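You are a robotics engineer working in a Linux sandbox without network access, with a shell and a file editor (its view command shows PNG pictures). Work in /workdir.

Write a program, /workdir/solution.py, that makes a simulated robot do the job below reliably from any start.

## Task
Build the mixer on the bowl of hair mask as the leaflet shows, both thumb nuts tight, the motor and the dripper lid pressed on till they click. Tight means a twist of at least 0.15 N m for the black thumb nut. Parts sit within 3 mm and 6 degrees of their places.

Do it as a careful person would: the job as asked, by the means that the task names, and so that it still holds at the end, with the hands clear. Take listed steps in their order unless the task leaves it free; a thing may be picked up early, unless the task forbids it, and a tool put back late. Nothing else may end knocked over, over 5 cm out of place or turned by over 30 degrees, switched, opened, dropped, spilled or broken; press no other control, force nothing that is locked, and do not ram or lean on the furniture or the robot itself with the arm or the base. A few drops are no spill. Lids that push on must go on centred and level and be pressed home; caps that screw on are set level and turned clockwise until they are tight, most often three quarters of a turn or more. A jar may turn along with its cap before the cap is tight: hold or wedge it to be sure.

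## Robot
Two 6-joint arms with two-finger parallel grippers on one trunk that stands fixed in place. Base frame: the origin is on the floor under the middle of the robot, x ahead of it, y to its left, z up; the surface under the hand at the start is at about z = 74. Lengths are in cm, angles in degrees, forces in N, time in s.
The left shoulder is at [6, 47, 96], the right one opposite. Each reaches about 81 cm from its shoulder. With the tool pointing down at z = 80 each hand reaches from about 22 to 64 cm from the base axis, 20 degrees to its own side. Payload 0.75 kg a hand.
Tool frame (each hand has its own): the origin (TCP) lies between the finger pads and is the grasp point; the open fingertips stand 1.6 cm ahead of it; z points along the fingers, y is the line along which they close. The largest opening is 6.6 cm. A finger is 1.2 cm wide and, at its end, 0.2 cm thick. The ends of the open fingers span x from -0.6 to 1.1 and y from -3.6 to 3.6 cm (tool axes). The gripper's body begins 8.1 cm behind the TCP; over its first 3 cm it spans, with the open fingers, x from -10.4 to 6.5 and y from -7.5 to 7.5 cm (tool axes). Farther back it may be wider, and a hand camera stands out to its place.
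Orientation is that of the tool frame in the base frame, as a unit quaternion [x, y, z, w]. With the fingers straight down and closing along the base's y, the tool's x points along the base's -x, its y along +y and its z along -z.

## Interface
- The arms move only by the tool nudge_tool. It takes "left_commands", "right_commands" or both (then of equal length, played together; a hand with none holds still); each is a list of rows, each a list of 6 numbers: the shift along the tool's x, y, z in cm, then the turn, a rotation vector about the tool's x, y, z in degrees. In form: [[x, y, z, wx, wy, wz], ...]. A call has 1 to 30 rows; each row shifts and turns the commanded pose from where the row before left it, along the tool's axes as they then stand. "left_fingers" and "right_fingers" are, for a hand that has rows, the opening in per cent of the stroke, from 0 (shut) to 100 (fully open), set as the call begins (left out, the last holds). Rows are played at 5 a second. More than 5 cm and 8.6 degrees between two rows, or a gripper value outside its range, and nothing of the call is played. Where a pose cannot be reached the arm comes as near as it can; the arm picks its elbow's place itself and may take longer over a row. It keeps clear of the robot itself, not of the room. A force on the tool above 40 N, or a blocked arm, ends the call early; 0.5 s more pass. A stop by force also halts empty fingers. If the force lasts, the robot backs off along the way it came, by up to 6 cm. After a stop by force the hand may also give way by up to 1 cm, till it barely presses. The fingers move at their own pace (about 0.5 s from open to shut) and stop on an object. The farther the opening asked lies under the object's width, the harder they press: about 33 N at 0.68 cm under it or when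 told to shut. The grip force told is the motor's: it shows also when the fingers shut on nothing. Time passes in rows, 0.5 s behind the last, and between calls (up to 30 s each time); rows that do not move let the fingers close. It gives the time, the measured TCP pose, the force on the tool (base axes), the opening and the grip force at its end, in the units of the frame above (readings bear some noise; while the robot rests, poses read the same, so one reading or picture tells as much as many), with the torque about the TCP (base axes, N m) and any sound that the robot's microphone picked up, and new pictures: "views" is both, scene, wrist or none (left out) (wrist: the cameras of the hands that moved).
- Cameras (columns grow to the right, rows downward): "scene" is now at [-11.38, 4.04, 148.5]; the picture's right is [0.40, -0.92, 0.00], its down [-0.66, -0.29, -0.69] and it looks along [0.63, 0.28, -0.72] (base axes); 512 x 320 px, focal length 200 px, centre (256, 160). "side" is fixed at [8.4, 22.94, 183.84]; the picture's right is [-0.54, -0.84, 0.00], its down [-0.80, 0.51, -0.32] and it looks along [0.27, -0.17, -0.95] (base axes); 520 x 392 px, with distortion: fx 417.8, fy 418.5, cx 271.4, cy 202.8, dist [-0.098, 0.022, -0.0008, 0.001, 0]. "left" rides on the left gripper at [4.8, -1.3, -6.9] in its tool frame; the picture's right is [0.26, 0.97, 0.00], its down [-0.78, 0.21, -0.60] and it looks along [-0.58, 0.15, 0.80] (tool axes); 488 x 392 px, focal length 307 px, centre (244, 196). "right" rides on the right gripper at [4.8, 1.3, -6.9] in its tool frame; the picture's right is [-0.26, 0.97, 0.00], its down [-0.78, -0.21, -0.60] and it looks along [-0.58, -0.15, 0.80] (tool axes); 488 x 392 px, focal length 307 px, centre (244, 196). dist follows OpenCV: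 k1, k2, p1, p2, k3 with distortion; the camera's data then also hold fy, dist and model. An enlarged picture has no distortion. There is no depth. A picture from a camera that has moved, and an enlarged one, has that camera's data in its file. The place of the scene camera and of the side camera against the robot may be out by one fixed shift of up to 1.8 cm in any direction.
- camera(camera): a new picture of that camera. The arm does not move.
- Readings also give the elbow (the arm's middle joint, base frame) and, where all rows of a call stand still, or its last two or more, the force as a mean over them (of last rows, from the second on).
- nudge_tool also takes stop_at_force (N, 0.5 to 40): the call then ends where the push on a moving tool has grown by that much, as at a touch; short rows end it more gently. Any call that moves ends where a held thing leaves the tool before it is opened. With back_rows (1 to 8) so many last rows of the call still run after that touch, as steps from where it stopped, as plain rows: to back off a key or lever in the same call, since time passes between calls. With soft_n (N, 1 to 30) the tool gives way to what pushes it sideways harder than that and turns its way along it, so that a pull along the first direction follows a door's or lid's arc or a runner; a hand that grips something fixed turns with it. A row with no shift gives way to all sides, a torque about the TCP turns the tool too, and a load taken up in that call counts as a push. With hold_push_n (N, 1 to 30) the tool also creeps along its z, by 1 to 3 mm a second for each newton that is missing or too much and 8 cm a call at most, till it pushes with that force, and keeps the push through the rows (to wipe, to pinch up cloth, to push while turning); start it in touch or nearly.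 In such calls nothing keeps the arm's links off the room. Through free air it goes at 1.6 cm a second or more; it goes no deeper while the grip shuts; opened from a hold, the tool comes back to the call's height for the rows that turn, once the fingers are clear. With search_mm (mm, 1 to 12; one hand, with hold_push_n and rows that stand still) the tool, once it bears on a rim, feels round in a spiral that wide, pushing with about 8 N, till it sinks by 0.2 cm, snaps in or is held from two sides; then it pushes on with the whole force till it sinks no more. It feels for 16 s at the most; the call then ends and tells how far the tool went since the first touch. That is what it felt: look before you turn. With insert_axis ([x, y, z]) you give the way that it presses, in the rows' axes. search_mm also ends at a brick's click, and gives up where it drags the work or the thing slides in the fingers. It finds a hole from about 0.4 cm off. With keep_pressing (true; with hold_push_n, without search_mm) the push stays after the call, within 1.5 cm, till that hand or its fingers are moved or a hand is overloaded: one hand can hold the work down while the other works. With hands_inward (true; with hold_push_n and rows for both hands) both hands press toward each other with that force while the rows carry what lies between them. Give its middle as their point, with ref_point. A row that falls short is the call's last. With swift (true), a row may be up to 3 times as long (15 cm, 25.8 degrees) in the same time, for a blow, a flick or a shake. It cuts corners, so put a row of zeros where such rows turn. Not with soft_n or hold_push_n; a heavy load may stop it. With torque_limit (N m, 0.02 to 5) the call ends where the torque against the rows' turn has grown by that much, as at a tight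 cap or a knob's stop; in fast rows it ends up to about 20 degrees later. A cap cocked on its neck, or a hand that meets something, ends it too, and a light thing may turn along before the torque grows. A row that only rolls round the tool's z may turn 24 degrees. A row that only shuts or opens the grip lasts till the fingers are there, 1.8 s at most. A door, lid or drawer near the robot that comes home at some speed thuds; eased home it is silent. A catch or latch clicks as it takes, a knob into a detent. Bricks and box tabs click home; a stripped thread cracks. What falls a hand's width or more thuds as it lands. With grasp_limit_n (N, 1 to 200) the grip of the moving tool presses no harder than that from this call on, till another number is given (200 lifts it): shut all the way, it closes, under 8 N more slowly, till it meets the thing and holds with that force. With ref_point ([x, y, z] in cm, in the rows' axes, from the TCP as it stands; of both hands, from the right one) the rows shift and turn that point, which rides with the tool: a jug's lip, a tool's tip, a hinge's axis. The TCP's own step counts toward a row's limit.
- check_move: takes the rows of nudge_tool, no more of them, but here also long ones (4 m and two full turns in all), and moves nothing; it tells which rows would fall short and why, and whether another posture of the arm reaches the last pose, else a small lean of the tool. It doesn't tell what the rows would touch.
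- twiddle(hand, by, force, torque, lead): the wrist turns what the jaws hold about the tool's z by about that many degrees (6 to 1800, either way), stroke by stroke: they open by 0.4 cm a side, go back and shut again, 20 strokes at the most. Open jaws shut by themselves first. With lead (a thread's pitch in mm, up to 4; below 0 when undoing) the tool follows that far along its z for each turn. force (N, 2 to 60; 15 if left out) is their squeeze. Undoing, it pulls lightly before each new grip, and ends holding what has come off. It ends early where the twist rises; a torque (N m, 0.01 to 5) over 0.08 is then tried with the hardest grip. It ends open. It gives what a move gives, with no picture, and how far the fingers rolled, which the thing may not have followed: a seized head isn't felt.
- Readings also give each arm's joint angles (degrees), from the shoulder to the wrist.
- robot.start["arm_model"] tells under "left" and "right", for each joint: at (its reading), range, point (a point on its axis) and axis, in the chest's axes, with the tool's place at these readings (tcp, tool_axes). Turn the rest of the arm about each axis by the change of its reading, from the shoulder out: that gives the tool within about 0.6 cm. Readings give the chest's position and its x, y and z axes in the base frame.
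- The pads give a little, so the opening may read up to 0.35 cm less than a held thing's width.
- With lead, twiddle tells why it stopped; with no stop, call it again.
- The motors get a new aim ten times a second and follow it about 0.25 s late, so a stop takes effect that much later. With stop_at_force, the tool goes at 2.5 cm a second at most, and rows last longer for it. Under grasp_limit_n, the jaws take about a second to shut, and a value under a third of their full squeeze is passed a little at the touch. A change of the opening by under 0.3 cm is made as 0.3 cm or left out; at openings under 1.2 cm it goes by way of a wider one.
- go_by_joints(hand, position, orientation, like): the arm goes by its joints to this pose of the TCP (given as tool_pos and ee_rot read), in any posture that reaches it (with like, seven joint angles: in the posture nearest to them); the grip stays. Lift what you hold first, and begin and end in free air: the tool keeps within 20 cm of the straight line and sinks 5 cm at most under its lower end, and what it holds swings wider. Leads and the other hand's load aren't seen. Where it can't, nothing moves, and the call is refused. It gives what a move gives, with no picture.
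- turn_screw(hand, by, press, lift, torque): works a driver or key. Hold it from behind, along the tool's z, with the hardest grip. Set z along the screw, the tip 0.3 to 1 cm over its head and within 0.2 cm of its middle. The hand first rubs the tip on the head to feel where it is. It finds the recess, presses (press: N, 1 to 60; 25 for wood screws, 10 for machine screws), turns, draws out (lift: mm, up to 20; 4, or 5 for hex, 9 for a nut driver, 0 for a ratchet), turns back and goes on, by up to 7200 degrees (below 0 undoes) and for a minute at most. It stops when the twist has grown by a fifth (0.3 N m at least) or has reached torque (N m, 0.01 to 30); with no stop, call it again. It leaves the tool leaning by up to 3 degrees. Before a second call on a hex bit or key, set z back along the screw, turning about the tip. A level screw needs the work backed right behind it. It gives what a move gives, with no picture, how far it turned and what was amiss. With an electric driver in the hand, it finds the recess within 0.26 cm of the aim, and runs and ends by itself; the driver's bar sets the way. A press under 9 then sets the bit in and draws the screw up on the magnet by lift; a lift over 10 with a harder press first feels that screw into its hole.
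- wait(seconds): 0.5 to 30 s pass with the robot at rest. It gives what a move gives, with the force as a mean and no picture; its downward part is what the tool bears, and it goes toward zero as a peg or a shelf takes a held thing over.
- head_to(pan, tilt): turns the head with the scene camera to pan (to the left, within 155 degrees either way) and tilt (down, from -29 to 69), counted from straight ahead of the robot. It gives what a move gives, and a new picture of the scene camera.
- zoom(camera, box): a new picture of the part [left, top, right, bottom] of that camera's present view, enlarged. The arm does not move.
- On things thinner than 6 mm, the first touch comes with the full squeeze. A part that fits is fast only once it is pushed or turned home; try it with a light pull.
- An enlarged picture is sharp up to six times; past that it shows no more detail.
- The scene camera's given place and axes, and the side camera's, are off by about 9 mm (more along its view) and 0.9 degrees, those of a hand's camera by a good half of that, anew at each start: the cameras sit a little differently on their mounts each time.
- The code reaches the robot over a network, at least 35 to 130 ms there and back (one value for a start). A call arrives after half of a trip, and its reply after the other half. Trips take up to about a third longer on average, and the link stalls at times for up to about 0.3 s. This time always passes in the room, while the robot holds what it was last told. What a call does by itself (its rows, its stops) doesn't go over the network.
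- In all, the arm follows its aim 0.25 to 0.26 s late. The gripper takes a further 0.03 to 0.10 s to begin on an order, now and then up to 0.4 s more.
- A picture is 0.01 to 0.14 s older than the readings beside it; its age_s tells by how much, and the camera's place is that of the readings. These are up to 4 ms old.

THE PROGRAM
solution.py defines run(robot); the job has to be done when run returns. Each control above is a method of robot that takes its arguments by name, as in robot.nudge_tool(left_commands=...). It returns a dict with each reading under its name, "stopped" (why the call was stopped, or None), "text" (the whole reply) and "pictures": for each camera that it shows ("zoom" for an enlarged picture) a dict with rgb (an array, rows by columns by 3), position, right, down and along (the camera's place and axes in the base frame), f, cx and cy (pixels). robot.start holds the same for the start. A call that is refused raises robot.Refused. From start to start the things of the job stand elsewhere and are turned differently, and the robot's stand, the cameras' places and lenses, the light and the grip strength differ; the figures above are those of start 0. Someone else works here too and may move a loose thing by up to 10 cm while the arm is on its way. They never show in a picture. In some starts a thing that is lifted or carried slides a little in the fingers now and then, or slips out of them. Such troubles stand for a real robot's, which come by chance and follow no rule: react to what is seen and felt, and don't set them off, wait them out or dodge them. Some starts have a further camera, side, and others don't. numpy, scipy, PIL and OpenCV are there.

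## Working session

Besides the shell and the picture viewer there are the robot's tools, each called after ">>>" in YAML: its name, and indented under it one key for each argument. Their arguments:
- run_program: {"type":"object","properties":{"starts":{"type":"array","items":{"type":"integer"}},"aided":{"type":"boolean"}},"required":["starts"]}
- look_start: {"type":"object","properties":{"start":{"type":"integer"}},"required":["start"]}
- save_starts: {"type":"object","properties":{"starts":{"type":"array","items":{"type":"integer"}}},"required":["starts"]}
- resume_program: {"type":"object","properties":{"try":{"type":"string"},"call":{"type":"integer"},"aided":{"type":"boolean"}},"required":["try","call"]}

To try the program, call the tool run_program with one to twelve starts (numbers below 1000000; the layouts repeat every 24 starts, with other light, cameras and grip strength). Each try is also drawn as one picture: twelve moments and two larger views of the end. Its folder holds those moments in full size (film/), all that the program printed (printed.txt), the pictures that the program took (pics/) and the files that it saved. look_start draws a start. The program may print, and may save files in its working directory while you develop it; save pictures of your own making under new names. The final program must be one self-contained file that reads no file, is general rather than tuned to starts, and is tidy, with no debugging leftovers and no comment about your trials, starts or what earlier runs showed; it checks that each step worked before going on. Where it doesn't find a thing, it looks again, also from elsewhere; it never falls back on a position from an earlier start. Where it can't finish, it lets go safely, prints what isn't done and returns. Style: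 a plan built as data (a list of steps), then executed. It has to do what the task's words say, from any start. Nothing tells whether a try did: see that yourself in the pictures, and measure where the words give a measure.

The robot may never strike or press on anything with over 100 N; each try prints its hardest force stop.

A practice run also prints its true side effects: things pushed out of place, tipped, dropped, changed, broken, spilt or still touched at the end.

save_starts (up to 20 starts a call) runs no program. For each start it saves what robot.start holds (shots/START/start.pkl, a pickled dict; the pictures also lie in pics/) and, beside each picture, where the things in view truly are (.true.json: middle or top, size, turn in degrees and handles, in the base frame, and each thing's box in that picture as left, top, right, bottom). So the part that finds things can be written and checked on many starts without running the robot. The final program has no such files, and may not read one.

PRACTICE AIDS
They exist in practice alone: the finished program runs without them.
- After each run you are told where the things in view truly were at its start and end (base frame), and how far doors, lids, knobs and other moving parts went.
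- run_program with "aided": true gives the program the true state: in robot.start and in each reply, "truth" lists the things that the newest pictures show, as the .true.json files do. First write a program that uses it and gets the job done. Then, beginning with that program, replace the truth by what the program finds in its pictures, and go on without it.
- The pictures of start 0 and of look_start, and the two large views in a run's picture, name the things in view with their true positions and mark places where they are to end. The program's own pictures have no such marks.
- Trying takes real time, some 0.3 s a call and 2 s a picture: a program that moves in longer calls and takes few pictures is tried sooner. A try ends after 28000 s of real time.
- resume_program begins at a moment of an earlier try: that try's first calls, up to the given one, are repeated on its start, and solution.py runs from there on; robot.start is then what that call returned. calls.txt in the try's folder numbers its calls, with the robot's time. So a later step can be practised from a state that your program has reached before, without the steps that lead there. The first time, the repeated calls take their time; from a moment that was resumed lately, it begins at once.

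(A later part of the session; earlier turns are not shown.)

```bash
cd /workdir && cat src/h_takestock.py src/h_spot.py
```

```text
# ---------------------------------------------------------------- finding the things

LIKELY = {HOLDER_BOARD: 0.15, PEG_BOARD: 0.15, LEAFLET: 0.15, BOWL: 0.2, ORANGE: 0.25, BLUE: 0.25, PIN: 0.25, BEATER: 0.27}
RIVALS = ((HOLDER_BOARD,), (PEG_BOARD,), (LEAFLET,), (BOWL, LID, COVER, MOTOR, DRIPPER),
          (ORANGE, BLUE, CAP, NUT, BUSH, PIN), (BEATER,))
LEAFLET_PLACES = list(product((72, 88), (0, 16, 32)))
GAPS = (6.6, 5.0, 3.6, 6.6, 4.3, 5.8, 6.6, 3.0)


def ground(bench, thing, frame, camera):
    """Takes a sighting into the belief: the thing rests on a board or on the table, and flat if it is clear of all edges."""
    kind, eye = thing.kind, camera.frame[:3, 3]

    def lowered(frame, level):
        ray = carry(frame, kind.shape.centre) - eye
        return shift(*ray * (level - carry(frame, kind.shape.hull)[:, 2].min()) / ray[2]) @ frame

    raised = lowered(frame, BOARD_Z)
    inside = bench.over_board(carry(raised, np.vstack([kind.shape.centre, kind.shape.hull])))
    on_board = kind not in STEADY and inside[0] > 0 and (inside.min() > 0 or abs(wrap(tilt_of(frame), 90)) < 8)
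    level = BOARD_Z if on_board else TABLE_Z
    if kind in STEADY or (inside.min() > 0.7 or inside.max() < -0.9) and abs(wrap(tilt_of(frame), 180)) < 12:
        frame = nudged(frame, np.r_[0, 0, 0, turn_between(frame[:3, 2], UP * frame[2, 2])], carry(frame, kind.shape.centre))
        height, lean = (0.04, 0.25) if kind.keyed else (0.25, 3.0)
    else:
        height, lean = 0.4, 3.0 if kind.keyed else 9.0
    spin = 50 if kind is BOWL else 4 if kind.keyed else 30 if tilt_of(frame) < 12 else 9
    thing.put(lowered(frame, level), camera, (0.4, 0.4, height), (lean, lean, spin))


def homes_of(bench, thing):
    """Where a thing was last seen, if ever, and the board that its like lie on."""
    return np.array([thing.centre] * int(thing.centre[2] > 50) + [bench.boards[thing.kind in (BEATER, BUSH, LID)].centre])


def seen_twice(bench, camera, thing):
    """Whether a thing lies where its twin does, or on the same line of sight."""
    eye = camera.frame[:3, 3]
    return any(not is_free(thing.kind, thing.frame, [twin.body])
               or length(cross(unit(thing.centre - eye), twin.centre - eye)) < 0.3 * thing.kind.shape.radius
               for twin in bench.all(thing.kind) if twin is not thing and not twin.missing)


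def look_for(bench, camera, things, found):
    """Shares sightings out among missing things, the likeliest first. The rest are kept as leads."""
    def worth(thing, seen):
        centre = carry(seen.frame, thing.kind.shape.centre)
        astray = np.linalg.norm((centre - homes_of(bench, thing))[:, :2], axis=1).min() * (thing.kind not in STEADY)
        doubted = sum(length(centre[:2] - place) < 3 for place in thing.false_places)
        unlikely = (0.25 if camera is bench.head else 0.04) * np.clip((astray - 22) / 20, 0, 1) + 0.0001 * astray
        return seen.score - unlikely - 0.08 * doubted

    offers = [(worth(thing, seen), thing, seen) for thing in things for seen in found if seen.kind is thing.kind]
    for score, thing, seen in sorted(offers, key=lambda offer: -offer[0]):
        if thing.missing and is_free(thing.kind, seen.frame, bench.screens(thing)):
            if score > LIKELY.get(thing.kind, 0.3):
                state = bench.belief.state()
                ground(bench, thing, seen.frame, camera)
                if seen_twice(bench, camera, thing):
                    bench.belief.go_back(state)
            elif score > (0.17 if camera is bench.head else 0.22):
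                thing.leads.append((score, carry(seen.frame, thing.kind.shape.centre)))


def review(bench, camera, view):
    """Checks the loose parts that a picture should show, and then looks for all that is missing."""
    view.frame = camera.frame
    for thing in bench.things:
        if thing.parent is None and not thing.missing and thing.kind not in STEADY:
            view.screens = []
            whole = view.outline(*thing.body)[3].sum()
            view.screens = bench.screens(thing)
            in_picture = view.holds(view.project(carry(thing.frame, thing.kind.shape.hull))).all()
            if in_picture and view.outline(*thing.body)[3].sum() > 0.75 * whole:
                thing.missing = True
                found = sightings(view, thing.kind, [thing.centre], 2.0, [thing.frame], 3)
                for seen in found:
                    agrees = length(carry(seen.frame, thing.kind.shape.centre) - thing.centre) < 1.2
                    seen.score += 0.06 * (agrees and seen.score > 0.2 and seen.frame[:3, 2] @ thing.frame[:3, 2] > 0.96)
                look_for(bench, camera, [thing], found)
                thing.missing &= all(seen.score < 0.16 for seen in found)
    spacing = 16 if camera is bench.head else 6
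    places = [(x, y) for x in range(23 + spacing // 2, 73, spacing) for y in range(-46 + spacing // 2, 82, spacing)]
    for kinds in RIVALS:
        view.screens, missing, found = bench.screens(None), [thing for thing in bench.all(*kinds) if thing.missing], []
        for kind in dict.fromkeys(thing.kind for thing in missing):
            holder = [bench.boards[0].frame @ PIN_IN_HOLDER] * (kind is PIN)
            held = [seen for seen in sightings(view, PIN, [], 0, holder) if seen.score > 0.35]
            found += held or sightings(view, kind, LEAFLET_PLACES if kind is LEAFLET else places, 0.6 * spacing)
        look_for(bench, camera, missing, found)


def search(bench, thing):
    """Looks for a missing thing with the hands' cameras: where it seems to be, else ever farther from its home."""
    home, followed = homes_of(bench, thing)[0], []
    grid = map(np.array, product((32, 46, 60), range(-34, 72, 15), (BOARD_Z,)))
    points = [home] + sorted(grid, key=lambda point: length(home - point))
    while thing.missing and points:
        for score, lead in sorted(thing.leads, key=lambda lead: -lead[0]):
            if score > 0.17 + 0.02 * len(followed) and all(length(lead - other) > 3 for other in followed):
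                followed.append(lead)
                points.insert(0, lead)
                break
        point = points.pop(0)
        arm = bench.left if point[1] > 5 else bench.right
        if not arm.load:
            bench.park(arm.mate)
            for _ in bench.tour(arm, point, 21, 1):
                review(bench, arm.camera, bench.snap(arm))
    thing.leads = []
    if thing.missing:
        raise Mishap(f"the {thing.kind.name} is not to be found")


def overlook(bench):
    for arm in bench.arms:
        bench.park(arm)
    return bench.overview()


def follow_bowl(bench, view):
    """Finds the bowl with what is built on it in a picture of the whole bench. Tells whether it has been moved."""
    mark = bench.fitted.get("cover") or bench.fitted.get("lid")
    if mark is None:
        return False
    before, best, outcome = mark.frame, 0.0, None
    for far, angle, least in ((4, 25, 0.3), (6, 75, 0.36)):
        with bench.belief.trial():
            bench.bowl.loosen((far, far, 0.02), (0.05, 0.05, angle))
            score = bench.measure(bench.head, view, mark, least) or 0
            if score > best + 0.05:
                moved = length(difference(mark.frame, before) * (1, 1, 0, 0, 0, 0.15)) > 1.5
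                best, outcome = score, bench.belief.state() if moved else None
        if best > 0.5:
            break
    if outcome:
        bench.belief.go_back(outcome)
        bench.bowl.loosen((0.4, 0.4, 0.01), (0.01, 0.01, 2))
    return bool(outcome)


def calibrate(bench, arm, targets):
    """Looks at large things from postures far apart, and so learns the errors of the arm and its camera."""
    looks, before = [], bench.belief.cov.copy()
    for gap, thing in zip(GAPS, [thing for thing in targets if not thing.missing] * len(GAPS)):
        options = bench.vantages(arm, thing.centre, 15 + 1.2 * thing.kind.shape.radius)
        if len(options):
            apart = [np.linalg.norm((options - joints) * (1, 1, 1, 1, 1, 0.5), axis=1) for joints, *_ in looks]
            bench.travel(arm, options[np.min(apart, 0).argmax() if looks else 0], gap)
            view = bench.snap(arm)
            looks.append((arm.joints, arm.gap, view))

    def take_in(first, least):
        """Goes through the looks from one of them on. Gives how well they agree with each other."""
        agreement = 0.0
        for arm.joints, arm.gap, view in looks[first:] + looks[:first]:
            bench.measure_fingers(arm, view)
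            view.frame, view.screens = arm.camera.frame, [arm.body]
            shown = {thing: view.outline(*thing.body)[3].sum() for thing in bench.all(BOWL, LID, COVER, MOTOR, *BOARDS)}
            for thing in sorted(shown, key=shown.get, reverse=True):
                if shown[thing] > least:
                    agreement += max((bench.measure(arm.camera, view, thing) or 0) - 0.3, 0) * shown[thing]
        return agreement

    def tried(first):
        with bench.belief.trial():
            return take_in(first, 130)

    first = max(range(len(looks)), key=tried, default=0)
    take_in(first, 130)
    bench.belief.cov = before
    take_in(first, 60)
    arm.note(arm.reply)
    bench.park(arm)


def survey(bench, step):
    review(bench, bench.head, overlook(bench))
    for thing in bench.all(*STEADY):
        if thing.missing:
            search(bench, thing)
    calibrate(bench, bench.right, bench.all(COVER, MOTOR))
    calibrate(bench, bench.left, bench.all(BOWL, LID))
    for thing in bench.things:
        if thing.missing:
            search(bench, thing)


def find_pins(bench, step):
    """The bowl's turn shows only in its two small pins: looks for them all round, from above."""
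    bowl, arm = bench.bowl, bench.left
    for _ in bench.tour(arm, bowl.centre, 23, 3):
        bowl.loosen(0, (0, 0, 60))
        view = bench.snap(arm, [bowl], 2.0)
        if bench.find(arm.camera, view, bowl):
            view.frame = arm.camera.frame
            if fit_edges(view, Shape(*PINS), bowl.frame, np.linalg.inv(doubt(0.05, 0.3)), (3, 2)).score > 0.2:
                return
    raise Lost(bowl)


def afloat(bench, thing):
    """How far a loose part seems to hang over what it should rest on, or to be sunk in it."""
    corners = carry(thing.frame, thing.kind.shape.hull)
    inside, bottom = bench.over_board(corners), corners[:, 2].min()
    return abs(bottom - np.clip(bottom, BOARD_Z if inside.min() > 0.3 else TABLE_Z, BOARD_Z if inside.max() > -0.3 else TABLE_Z))


def identify(bench, arm, thing):
    """Looks closely at a loose part from two sides, to be sure of how it lies."""
    looks, guesses = [], []
    for _ in bench.tour(arm, thing.centre, 15 + thing.kind.shape.radius, 2):
        if not looks:
            review(bench, arm.camera, bench.snap(arm))
        if thing.missing:
            raise Lost(thing)
        view = bench.snap(arm, [thing], 2.5)
        view.screens = bench.screens(thing)
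        looks.append((arm.joints, view))
        for seen in sightings(view, thing.kind, [thing.centre], 1.2, [thing.frame], 2):
            novel = all(length(other[:3, 2] - seen.frame[:3, 2]) > 0.15 for _, other in guesses)
            if len(guesses) < 3 + 2 * len(looks) and novel:
                guesses.append((arm.joints, seen.frame))

    def adopt(guess):
        """Takes a guess into the belief. Gives the length of the edges that bear it out."""
        arm.joints, frame = guess
        ground(bench, thing, frame, arm.camera)
        evidence = 0.0
        for arm.joints, view in looks:
            score = bench.measure(arm.camera, view, thing, 0.27)
            evidence += max((score or 0) - 0.22, 0) * np.sqrt(view.outline(*thing.body)[3].sum())
        return evidence * np.exp(-2.5 * afloat(bench, thing) ** 2)

    def tried(guess):
        with bench.belief.trial():
            return adopt(guess) * (1.1 if tilt_of(thing.frame) < 35 else 1)

    if not guesses or adopt(max(guesses, key=tried)) < 0.8:
        raise Lost(thing)


# ---------------------------------------------------------------- making out parts in a picture


@dataclass
class Sighting:
    kind: Kind
    frame: np.ndarray
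    score: float


@cache
def resting_frames(kind):
    """For each tilt at which a part may lie, its frames at all turns, with its middle over the origin."""
    shape, found = kind.shape, []
    for tilt in kind.rests:
        upright = tilt % 180 == 0
        whole = kind.period if upright else 360
        count = max(int(whole / np.clip(40 / max(shape.half[:2 if upright else 3]), 5, 30)), 1)
        frame = turn(1, tilt) @ turn(2, 0 if upright else kind.period / 2)
        frame = shift(*-carry(frame, shape.centre)[:2], -carry(frame, shape.hull)[:, 2].min()) @ frame
        found.append(turn(2, (np.arange(count) / count - 0.5) * whole) @ frame)
    return found


def rating(edges, tints):
    return (edges + 0.15) * np.sqrt(np.clip(tints, 0, 0.6))


def hunches(view, kind, rests, place, radius):
    """Rough matches of a part that lies in one of some ways within a radius of a place on the bench."""
    shape, scale = kind.shape, view.scale(place)
    stride = 2 if shape.radius * scale < 70 else 4 if shape.radius * scale < 180 else 8
    span, frames = int(radius * scale / stride) + 1, shift(*place) @ rests
    if not view.holds(view.project(place), -stride * span / 2) or view.tint_votes(shape, frames[0], span, stride).max() < 0.16:
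        return
    blend = np.mean if kind is BEATER else np.min
    votes = np.array([rating(blend(view.edge_votes(shape, frame, span, stride), 0), view.tint_votes(shape, frame, span, stride))
                      for frame in frames])
    for _ in range(4):
        k, row, column = cheapest(-votes)
        centre = carry(frames[k], shape.centre)
        moved = view.on_level(view.project(centre) + stride * (np.array([column, row]) - span), centre[2])
        yield Sighting(kind, shift(*moved - centre) @ frames[k], float(votes.max()))
        if kind in BOARDS:
            votes[np.abs(wrap(np.arange(len(votes)) - k, len(votes))) < 3] = 0
        else:
            apart = int(0.6 * shape.half[0] * scale / stride) + 2
            votes[:, max(row - apart, 0):row + apart, max(column - apart, 0):column + apart] = 0


def sharpened(view, kind, frame):
    """Fits a rough match closely, and rates it by its edges and its colours. Most parts stand upright."""
    shape = kind.shape
    size = shape.radius * view.scale(carry(frame, shape.centre))
    firm = np.linalg.inv(doubt(1.0, (0.5, 0.5, 10) if kind in STEADY else 12))
    reaches = (26, 18, 12, 8, 4, 2) if size > 100 else (8, 6, 4, 2) if size > 40 else (4, 3, 2)
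    fit = fit_edges(view, shape, frame, firm, reaches)
    edges = (fit.worst + fit.score * fit.seen / (fit.seen + 10)) / 2
    if kind is BEATER:   # any straight edge is much like its shaft
        edges = min(edges, 2 * fit.worst)
    tints = view.tint_votes(shape, fit.frame, 0, 2)[0, 0]
    return Sighting(kind, fit.frame, float(rating(edges + 0.06 * (tilt_of(fit.frame) < 35), tints)))


def is_free(kind, frame, bodies):
    """Whether a part can be at a frame without lying within another part."""
    parts = [body for body in bodies if PLANK not in body[0].solids or kind in BOARDS]
    for shape, other in parts:
        if shape is kind.shape and length(carry(frame - other, shape.centre)[:2]) < 1.6 and frame[:3, 2] @ other[:3, 2] > 0.85:
            return False
    return np.mean(room_for(spread_balls(frame, filling_of(kind) * (1, 1, 1, 0))[:, None], parts) < 0.3) < 0.35


def clutter_in(view):
    """Folded clothes beside the work: large patches that are much less red than the table, as low blocks."""
    red, green, _ = np.moveaxis(np.log(view.rgb.astype(np.float32) + 6), 2, 0)
    bare = list(product(range(70, 86, 2), range(-50, -10, 2), (TABLE_Z,)))
    columns, rows = np.clip(view.project(bare), 0, view.size - 1).astype(int).T
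    count, patches = cv2.connectedComponents(np.uint8(red - green < np.median((red - green)[rows, columns]) - 0.28))
    blocks = []
    for patch in range(1, count):
        pixels = np.argwhere(patches == patch)[:, ::-1]
        if len(pixels) > 150:
            outline = np.array([view.on_level(pixel, TABLE_Z + 2)[:2] for pixel in cv2.convexHull(pixels)[:, 0]])
            if np.ptp(outline, axis=0).min() > 16 and outline[:, 1].min() > 45:
                blocks.append((Shape(prism(outline, TABLE_Z, TABLE_Z + 3.5, None)), shift()))
    return blocks


def sightings(view, kind, places, radius, guesses=(), count=10):
    """Frames at which the picture may show a part, near the places or at the guesses, the likeliest first."""
    screens, view.screens, frames = view.screens, [], list(guesses)
    level = TABLE_Z if kind in STEADY else BOARD_Z
    for rests in resting_frames(kind):
        chosen = []
        rough = [hunch for place in places for hunch in hunches(view, kind, rests, np.r_[place[:2], level], radius)]
        for hunch in sorted(rough, key=lambda hunch: -hunch.score):
            apart = [difference(hunch.frame, other, kind.shape.centre) * (1, 1, 1, 0, 0, 0.02 * kind.shape.radius * kind.keyed)
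                     for other in chosen[:count]]
            novel = all(length(way) > 0.3 * kind.shape.radius for way in apart)
            if len(chosen) < count and novel and is_free(kind, hunch.frame, screens):
                chosen.append(hunch.frame)
        frames += chosen
    view.screens = screens
    found = [sharpened(view, kind, frame) for frame in frames]
    return sorted((seen for seen in found if is_free(kind, seen.frame, screens)), key=lambda seen: -seen.score)
```

```bash
cd /workdir && cat src/j_hands.py src/i_ways.py
```

```text
# ---------------------------------------------------------------- taking, passing and setting down

MEETING_POINTS = ((32, -6, 102), (36, -12, 100), (28, 0, 106), (36, -4, 110))


def unspun(thing, like):
    """The thing's frame, turned about its own axis to lie like another frame, unless its turn matters."""
    return thing.frame if thing.kind.keyed else thing.frame @ turn(2, yaw_of(inverse(thing.frame) @ like))


def stand_off(kind, hold):
    """How far back from a hold the fingertips are just clear of the part."""
    points = carry(hold, skin_of(kind))
    return TIP + 0.6 - points[(np.abs(points - PAD)[:, :2] < (1.2, STROKE / 2)).all(1), 2].min(initial=TIP)


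def close_on(arm, thing, width):
    arm.fingers(0)
    if not width - 0.55 < arm.gap < width + 0.12:
        withdraw(arm, opening(width))
        thing.loosen(0.5, 8)
        raise Mishap(f"the fingers did not get the {thing.kind.name}")
    take_on(arm, thing, width)


def take_on(arm, thing, width, centred=True):
    """Notes that a thing rides with the hand from now on. The pads centre a round stretch."""
    local = inverse(arm.frame) @ thing.frame
    handle = carry(local, (*thing.kind.handle, 0))
    between = handle + local[:3, 2] * ((PAD - handle) @ local[:3, 2])
    thing.attach(arm, shift(0, -between[1] * centred) @ local, np.zeros((6, 6)))
    arm.load, arm.width = thing, width
    thing.stir(0.12, 3.0)


def check_load(bench, arm):
    """Makes sure that the hand still has its part, and finds how it lies there."""
    thing = arm.load
    if arm.gap < 0.2:
        let_go(arm, STROKE)
        raise Lost(thing)
    if not any(bench.look(arm, part) for part in [thing, *bench.kin(thing)]):
        raise Mishap(f"the {thing.kind.name} can't be made out in the hand")


def let_go(arm, gap=None, parent=None):
    """Opens the fingers; the thing stays where it is."""
    thing, frame = arm.load, arm.load.frame
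    arm.fingers(opening(arm.width) if gap is None else gap)
    arm.load = None
    thing.attach(parent, frame if parent is None else inverse(parent.frame) @ frame, doubt(0.15, 3.0))


def reach_for(bench, arm, thing, hold, width):
    """Brings the open fingers round a thing."""
    planned = thing.frame

    def goal(back=0.0):
        return unspun(thing, planned) @ inverse(hold) @ shift(z=-back)

    clear = stand_off(thing.kind, hold)
    deep = clear > BACK and np.isfinite(strain(arm.solve(goal(clear + 0.5))))
    bench.park(arm.mate)
    bench.travel(arm, arm.solve(goal(clear + 0.5 if deep else BACK)), opening(width))
    if not bench.look(arm, thing):
        raise Lost(thing)
    postures = arm.solve(np.array([goal(1.8), goal()]))
    moved = length(difference(thing.frame, planned, thing.kind.shape.centre)[:3])
    if moved > 1.5 or np.isinf(strain(postures)).any() or bench.clearance(arm, postures, without=[thing]).min() < 0:
        raise Mishap(f"the {thing.kind.name} lies otherwise than it seemed")
    if deep:
        arm.settle(goal(clear), within=0.12)
    arm.glide(goal(1.8))
    arm.settle(goal(1.5), within=0.08)
    arm.glide(goal(), 0.3, free=False)


def withdraw(arm, gap):
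    arm.fingers(gap)
    arm.glide(arm.frame @ shift(z=-BACK), 0.4, free=False)


def pick(bench, arm, thing, hold, width, lift):
    thing.failed_grips.append(thing.frame @ inverse(hold))
    reach_for(bench, arm, thing, hold, width)
    close_on(arm, thing, width)
    thing.failed_grips.pop()
    arm.glide(shift(z=lift) @ arm.frame, 0.4, free=False)
    check_load(bench, arm)


def stage(bench, arm, frame):
    """Sets the held part down."""
    thing = arm.load
    bench.park(arm.mate)
    bench.travel(arm, arm.solve(shift(z=LIFT) @ frame @ inverse(thing.local)))
    check_load(bench, arm)
    tool = frame @ inverse(thing.local)
    arm.settle(shift(z=0.7) @ tool, within=0.1)
    arm.glide(shift(z=-0.15) @ tool, 0.2, free=False)
    let_go(arm)
    thing.attach(None, frame, doubt((0.3, 0.3, 0.05), (1.0, 1.0, 5.0)))
    arm.glide(arm.frame @ shift(z=-BACK), free=False)


def put_down(bench, arm):
    """Lays a part on a free place, if possible in a way in which it rests, and takes it as missing."""
    thing, kind = arm.load, arm.load.kind
    bench.look(arm, thing)
    rests = np.concatenate([frames[::1 + len(frames) // 12] for frames in resting_frames(kind)[not kind.stands:]])
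    rests = rests[:, None] @ SPINS[:1 if kind.keyed else None]
    bottom = min(carry(frame, shape.hull)[:, 2].min() for shape, frame in (thing.body, arm.body))
    hanging = SPINS[:, None] @ shift(*-thing.centre[:2], 0.4 - bottom) @ thing.frame
    frames = np.concatenate([rests.reshape(-1, 1, 4, 4), hanging])
    extra = np.r_[np.degrees(np.arccos(np.clip(rests[..., 2, 2], -1, 1))).ravel() / 60, np.full(len(hanging), 20)]
    radius = 0.7 * kind.shape.radius
    spots = free_spots(bench, thing, Kind("room", Shape(rod((0, 0, 0), UP, radius, None))), 6)
    holds, widths = thing.local @ inverse(frames), np.full(len(frames), arm.width)
    costs = [reach_costs(bench, arm, thing, holds, widths, spot, LIFT)[:, 0] + extra + rank / 2
             for rank, spot in enumerate(spots)]
    if not spots or np.isinf(np.min(costs)):
        raise Mishap(f"there is no place to lay the {kind.name} down")
    spot, way = cheapest(costs)
    tool = spots[spot] @ frames[way, 0] @ inverse(thing.local)
    bench.park(arm.mate)
    bench.travel(arm, arm.solve(shift(z=LIFT) @ tool))
    planned = carry(tool @ thing.local, kind.shape.hull)[:, 2].min()
    bench.look(arm, thing)
    arm.glide(shift(z=max(planned - carry(tool @ thing.local, kind.shape.hull)[:, 2].min(), 0)) @ tool, 0.2, free=False)
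    let_go(arm)
    thing.missing = True
    arm.glide(arm.frame @ shift(z=-BACK), free=False)


def lift_nearer(bench, thing, arm, hold, width):
    """Takes a part with a rough grip, and lays it on a free place."""
    thing.failed_grips.append(thing.frame @ inverse(hold))
    reach_for(bench, arm, thing, hold, width)
    arm.fingers(0)
    if arm.gap > 0.1:
        take_on(arm, thing, width, False)
        thing.stir(0.3, 8.0)
        arm.glide(shift(z=LIFT) @ arm.frame, 0.4, free=False)
        put_down(bench, arm)
    else:
        withdraw(arm, opening(width))
        thing.missing = True
    search(bench, thing)


def meeting(bench, giver, options):
    """Postures in which the two hands can meet, for the first of the taker's holds that allows it."""
    taker, thing = giver.mate, giver.load
    turns = np.array([turn(2, heading) @ turn(1, 180 - tilt) @ turn(2, roll) for tilt in (15, 40, 65, 90, 115)
                      for heading in giver.mirror * np.arange(30, 151, 30) for roll in range(0, 360, 30)])
    tools = np.concatenate([shift(*(point - carry(frame @ thing.local, thing.kind.shape.centre))) @ frame[None]
                            for point in MEETING_POINTS for frame in turns])
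    for hold, width in options:
        others, far = tools @ thing.local @ inverse(hold), max(stand_off(thing.kind, hold) + 1.5, 5)
        mine = giver.solve(np.array([tools, tools @ shift(z=-5)]))
        theirs = taker.solve(np.array([others, others @ shift(z=-far)]))
        facing = np.maximum(0.5 - taker.mirror * others[:, 1, 2], 0) + np.maximum(0.5 - giver.mirror * tools[:, 1, 2], 0)
        cost = strain(mine).max(0) + strain(theirs).max(0) + 3 * facing
        cost += (np.abs(mine[0] - mine[1]).max(1) / 25) ** 2 + (np.abs(theirs[0] - theirs[1]).max(1) / (5 * far)) ** 2
        for k in np.argsort(cost)[:30]:
            balls = np.vstack(spread_balls(np.array([tools[k], others[k] @ shift(z=-far)]), hand_balls(STROKE)))
            if cost[k] < 4 and room_for(balls, bench.bodies(), 3.0) > 2.5:
                return mine[0, k], hold, width, far
    raise Mishap(f"the hands find no way to pass the {thing.kind.name}")


def hand_over(bench, giver, options):
    taker, thing = giver.mate, giver.load
    joints, hold, width, far = meeting(bench, giver, options)
    bench.travel(giver, joints)
    planned = thing.frame

    def goal(back=0.0):
        return unspun(thing, planned) @ inverse(hold) @ shift(z=-back)

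    bench.travel(taker, taker.solve(goal(far)), width + AJAR)
    check_load(bench, giver)
    for back, within in ((max(stand_off(thing.kind, hold), 2.5), 0.1), (1.2, 0.06)):
        bench.measure(taker.camera, bench.snap(taker, [thing]), thing)
        taker.glide(goal(back))
        taker.settle(goal(back), within=within)
    taker.glide(goal(), 0.3, free=False)
    close_on(taker, thing, width)
    giver.load = None
    giver.fingers(giver.width + AJAR)
    giver.glide(giver.frame @ shift(z=-5), 0.3, free=False)
    check_load(bench, taker)
    bench.park(giver)


# ---------------------------------------------------------------- ways to bring a part to its seat

BACK = 3.5          # how far the open hand stands back from a part before and after it holds it
LIFT = 3.0
PASS_COST = 4.5
STAGE_COST = 6.0


def reach_costs(bench, arm, thing, holds, widths, frame, rise, care=0.2, room_cost=pinch_cost):
    """What it costs to take or leave a part at a frame with each of the holds; infinite where it can't be done.

    An arm that is nearly straight moves in jerks; care tells how much that matters."""
    tools = frame @ inverse(holds)
    postures = arm.solve(np.array([tools, shift(z=rise) @ tools, tools @ shift(z=-BACK)]))
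    cost = np.where(np.abs(postures - postures[0]).max((0, -1)) < 40, strain(postures).max(0), np.inf)
    cost += care * (np.maximum(44 - postures[..., 2].min(0), 0) / 2.5) ** 2
    for failed in thing.failed_grips:
        cost += 3 * np.maximum(1 - np.linalg.norm((tools - failed) * (1, 1, 1, 0.2), axis=(-1, -2)), 0)
    bodies, within = bench.bodies(thing), np.isfinite(cost)
    cost[within] += pinch_cost(room_for(arm.limb_balls(postures[0][within])[:, 7:], bodies, 1.5), 0.5) - 0.2
    for width in np.unique(widths):
        open_hand, shut_hand = hand_balls(opening(width)), hand_balls(round(width, 1))
        places = np.argwhere(np.isfinite(cost) & (widths == width)[:, None])
        for first in range(0, len(places), 150):
            some = tuple(places[first:first + 150].T)
            there, room = tools[some], np.ones(len(some[0]))
            for moved, hand in ((there, open_hand), (there, shut_hand), (there @ shift(z=-BACK / 2), open_hand),
                                (there @ shift(z=-BACK), open_hand), (shift(z=rise / 2) @ there, shut_hand)):
                free = room > 0.1
                room[free] = np.minimum(room[free], room_for(spread_balls(moved[free], hand), bodies))
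            cost[some] += room_cost(room)
    return cost


def easiest(bench, thing, grips, onward=0.0):
    """The arm, the hold and the width with which a hand gets to a thing most easily."""
    costs = np.array([reach_costs(bench, arm, thing, grips.holds, grips.width, thing.frame, 1.0) for arm in bench.arms])
    costs += grips.cost[:, None] + onward
    if np.isinf(costs.min()):
        raise Mishap(f"no way to get at the {thing.kind.name}")
    side, grip, spin = cheapest(costs)
    return bench.arms[side], grips.holds[grip, spin], grips.width[grip]


def centred_grips(kind, holds):
    """Those of the holds in which the pads, once centred on the whole part or on its wall, meet faces that would not slip out."""
    found = []
    for hold, window in product(holds, (0.7, STROKE)):
        points = carry(hold, skin_of(kind))
        points = points[np.abs(points[:, 1]) < window]
        inner, outer = (points[between_pads(points, margin), 1] for margin in (0.2, -0.2))
        if len(inner) > 15 and np.ptp(outer) - np.ptp(inner) < 0.15 and np.ptp(outer) < min(window * 1.5, STROKE - 1):
            hold, width = shift(0, -(outer.max() + outer.min()) / 2) @ hold, np.ceil(5 * np.ptp(outer)) / 5
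            open_hand = spread_balls(inverse(hold) @ [shift(), shift(z=-1.5)], hand_balls(opening(width)))
            room = room_for(open_hand, [(kind.shape, shift())]).min()
            if room > 0.1:
                found.append(([hold], width, 15 * (np.ptp(outer) - np.ptp(inner)) + 100 / len(inner) + pinch_cost(room)))
    if not found:
        raise Mishap(f"the {kind.name} is out of reach")
    return Grips(*map(np.array, zip(*found)))


def rough_grip(bench, thing):
    """The arm, the hold and the width of some grip on a thing that lies awkwardly, by drawing lots and improving on the best."""
    shape, random = thing.kind.shape, np.random.default_rng(len(thing.failed_grips))
    heading, tilt, roll = random.uniform((0, -70, -30), (360, 70, 30), (150000, 3)).T
    tools = turn(2, heading) @ turn(1, 180 + tilt) @ turn(2, roll)
    spots = shape.centre + shape.half * random.uniform(-0.9, 0.9, (len(tools), 3))
    tools[:, :3, 3] = carry(thing.frame, spots) - tools[:, :3, :3] @ PAD
    holds = inverse(tools[np.isfinite(np.min([strain(arm.solve(tools)) for arm in bench.arms], 0))][:8000]) @ thing.frame
    for spread in (1.0, 1.0, 0.7, 0.5, 0.3):
        grips = centred_grips(thing.kind, holds)
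        costs = [reach_costs(bench, arm, thing, grips.holds, grips.width, thing.frame, 1.0, 0.2,
                             lambda room: 10 * np.maximum(0.6 - room, 0)) for arm in bench.arms]
        best = grips.holds[np.argsort(np.min(costs, (0, 2)) + grips.cost)[:20], 0]
        holds = np.vstack([best, [nudged(hold, spread * random.normal(0, (0.3, 0.3, 0.3, 4, 4, 4)), PAD)
                                  for hold in best for _ in range(80)]])
    return easiest(bench, thing, centred_grips(thing.kind, holds))


def free_spots(bench, thing, kind, count=4):
    """Level places within both arms' reach and away from the bench's edge, where a kind of part can stand for a while."""
    shape, spots = kind.shape, []
    known = np.vstack([carry(frame, body.hull)[:, :2] for body, frame in (t.body for t in bench.boards + [bench.bowl])])
    planes = ConvexHull(known).equations
    foot = np.c_[shape.hull[:, :2] * (1 + 0.6 / shape.half[0]), np.zeros(len(shape.hull))][::1 + len(shape.hull) // 60]
    others = [t.screen for t in bench.things if t is not thing]
    for x, y, yaw in product(np.arange(24, 58, 1.5), np.arange(-20, 21, 1.5), range(0, 360, 45) if kind.keyed else (0,)):
        far, inward = max(length(arm.foot[:2, 3] - (x, y)) for arm in bench.arms), -(planes @ (x, y, 1)).max()
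        frame = shift(x, y) @ turn(2, yaw) @ shift(*-shape.centre[:2])
        if far < 68 and inward > 0.5 * shape.half[0]:
            on = bench.over_board(carry(frame, foot)) > 0
            if on.all() or not on.any():
                frame[2, 3] = BOARD_Z if on.any() else TABLE_Z
                balls = spread_balls(frame, filling_of(kind))
                room = room_for(np.c_[balls[:, :2], np.maximum(balls[:, 2], BOARD_Z + 1.8), balls[:, 3]], others, 4.0)
                if room > 1.0:
                    spots.append((far - 1.5 * room - (0.7 if thing.kind.stands else 2.0) * min(inward, 6), frame))
    chosen = []
    for _, frame in sorted(spots, key=lambda spot: spot[0]):
        if all(length(difference(frame, other) * (1, 1, 1, 0, 0, 0.04)) > 4 for other in chosen):
            chosen.append(frame)
    return chosen[:count]


def slide_way(bench, arm, thing, tool):
    """The level shift by which the tool, with what it holds, best slides a part to where good grips reach it."""
    grips, balls, options = grips_of(thing.kind), spread_balls(thing.frame, filling_of(thing.kind)), []
    balls[:, 2] = np.maximum(balls[:, 2], lowest(balls) + 0.75)
    level, others = bench.over_board(thing.centre[None])[0] > 0, [t.body for t in bench.things if t not in (thing, arm.load)]
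    for way in np.vstack([ring(far, 36) for far in (3, 6, 9, 12, 15)]):
        shifts = np.array([shift(*share * way) for share in np.linspace(0.1, 1, 10)])
        postures = arm.solve(shifts @ tool)
        stays_level = ((bench.over_board((shifts @ np.r_[thing.centre, 1])[:, :3]) > 0) == level).all()
        if np.isfinite(strain(postures)).all() and stays_level and room_for(spread_balls(shifts, balls), others).min() > 0:
            if bench.clearance(arm, postures, without=[thing]).min() > 0.1:
                options.append((length((shifts[-1] @ thing.frame - arm.foot)[:2, 3]), shifts[-1]))
    ways = [way for _, way in sorted(options, key=lambda option: option[0])[:12]]
    costs = [min(reach_costs(bench, hand, thing, grips.holds, grips.width, way @ thing.frame, LIFT).min() for hand in bench.arms)
             for way in ways]
    if not ways:
        raise Mishap(f"there is no room to slide the {thing.kind.name} nearer")
    return ways[np.argmin(costs)]


class Ways:
    """For each arm and grip, the cost of the rest of a part's way: direct, by the other hand, or by a stop on the bench."""

    def __init__(self, bench, thing, step, base):
        self.bench, self.thing, self.step, self.base, self.grips = bench, thing, step, base, grips_of(thing.kind)
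        self.rest = {arm: self.seat_costs(arm, self.grips.holds, self.grips.width).min((0, 2)) for arm in bench.arms}
        self.spots = None

    def costs_at(self, arm, frame, holds=None, lift=LIFT):
        widths = self.grips.width if holds is None else np.array([arm.width])
        return reach_costs(self.bench, arm, self.thing, self.grips.holds if holds is None else holds, widths, frame, lift)

    def seat_costs(self, arm, holds, widths):
        base, slant = self.base.frame, np.degrees(np.arccos(np.clip(-holds[:, :1, 2, 2], -1, 1)))
        usable = slant[:, 0] < self.step.slant
        costs = np.full((len(self.step.seats),) + holds.shape[:2], np.inf)
        for cost, seat in zip(costs, self.step.seats):
            if usable.any():
                cost[usable] = reach_costs(self.bench, arm, self.thing, holds[usable], widths[usable], base @ seat,
                                           self.step.entry + 2, 1.0)
        stretch = length((base @ self.step.seats[0] - arm.foot)[:2, 3])
        blind = self.thing.kind.slender * (holds[:, :1, 0, 3] > arm.lens[0, 3] + 0.2)
        return costs + 2 * (slant / max(self.step.slant, 30)) ** 2 + (max(stretch - 66, 0) / 6) ** 2 + 15 * blind

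    def widen(self):
        """Takes in the ways that need more than one grip."""
        if self.spots is None:
            arms, passes = self.bench.arms, passes_of(self.thing.kind)
            frames = free_spots(self.bench, self.thing, self.thing.kind) if self.thing.kind.stands else []
            stops = [{arm: self.costs_at(arm, frame).min(1) for arm in arms} for frame in frames]
            for _ in range(3):
                onward = [STAGE_COST + min((stop[arm] + self.grips.cost + self.rest[arm]).min() for arm in arms)
                          for stop in stops]
                for arm in arms:
                    passed = PASS_COST + (passes + self.grips.cost + self.rest[arm.mate]).min(1)
                    self.rest[arm] = np.min([self.rest[arm], passed, *[stop[arm] + rest for stop, rest in zip(stops, onward)]], 0)
            self.spots = list(zip(frames, onward))

    def first_grip(self, lift):
        """The arm, the hold and the width with which to take the part from where it is, if there are any."""
        taking = [self.costs_at(arm, self.thing.frame, lift=lift) + self.grips.cost[:, None] for arm in self.bench.arms]
        for _ in range(2):
            costs = np.array([cost + self.rest[arm][:, None] for cost, arm in zip(taking, self.bench.arms)])
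            if costs.min() > PASS_COST + 3:
                self.widen()
        side, grip, spin = cheapest(costs)
        if np.isinf(costs.min()):
            return None
        return self.bench.arms[side], self.grips.holds[grip, spin], self.grips.width[grip]

    def next_move(self, arm):
        """What the arm that holds the part does next: ("fit", seat), ("stage", frame) or ("pass", holds and widths)."""
        spins = turn(2, np.arange(0, 360, 360 if self.thing.kind.keyed else 5))
        holds = (self.thing.local @ spins)[None]
        costs = self.seat_costs(arm, holds, np.array([arm.width]))[:, 0]
        seat, spin = cheapest(costs)
        moves = [(costs.min(), "fit", self.step.seats[seat] @ spins[spin].T)]
        if costs.min() > PASS_COST + 3:
            self.widen()
            for frame, onward in self.spots:
                costs = self.costs_at(arm, frame, holds)[0]
                moves.append((costs.min() + onward, "stage", frame @ spins[costs.argmin()].T))
            if not self.thing.kind.keyed:
                costs = pinch_cost(room_to_pass(self.grips, self.thing.local, arm.width, 2))
                costs += (self.grips.cost + self.rest[arm.mate])[:, None]
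                best = [np.unravel_index(k, costs.shape) for k in np.argsort(costs, None)[:8] if np.isfinite(costs.flat[k])]
                options = [(self.grips.holds[k, 2 * s], self.grips.width[k]) for k, s in best]
                moves.append((costs.min() + PASS_COST, "pass", options))
        cost, *move = min(moves, key=lambda option: option[0])
        if np.isinf(cost):
            raise Mishap(f"no way to bring the {self.thing.kind.name} to its place")
        if move[0] == "pass":
            alike = (self.grips.width == arm.width) & (self.grips.holds[:, 0, :3, 2] @ self.thing.local[:3, 2] > 0.97)
            self.rest[arm][alike] = np.maximum(self.rest[arm][alike], cost) + PASS_COST
        return move
```

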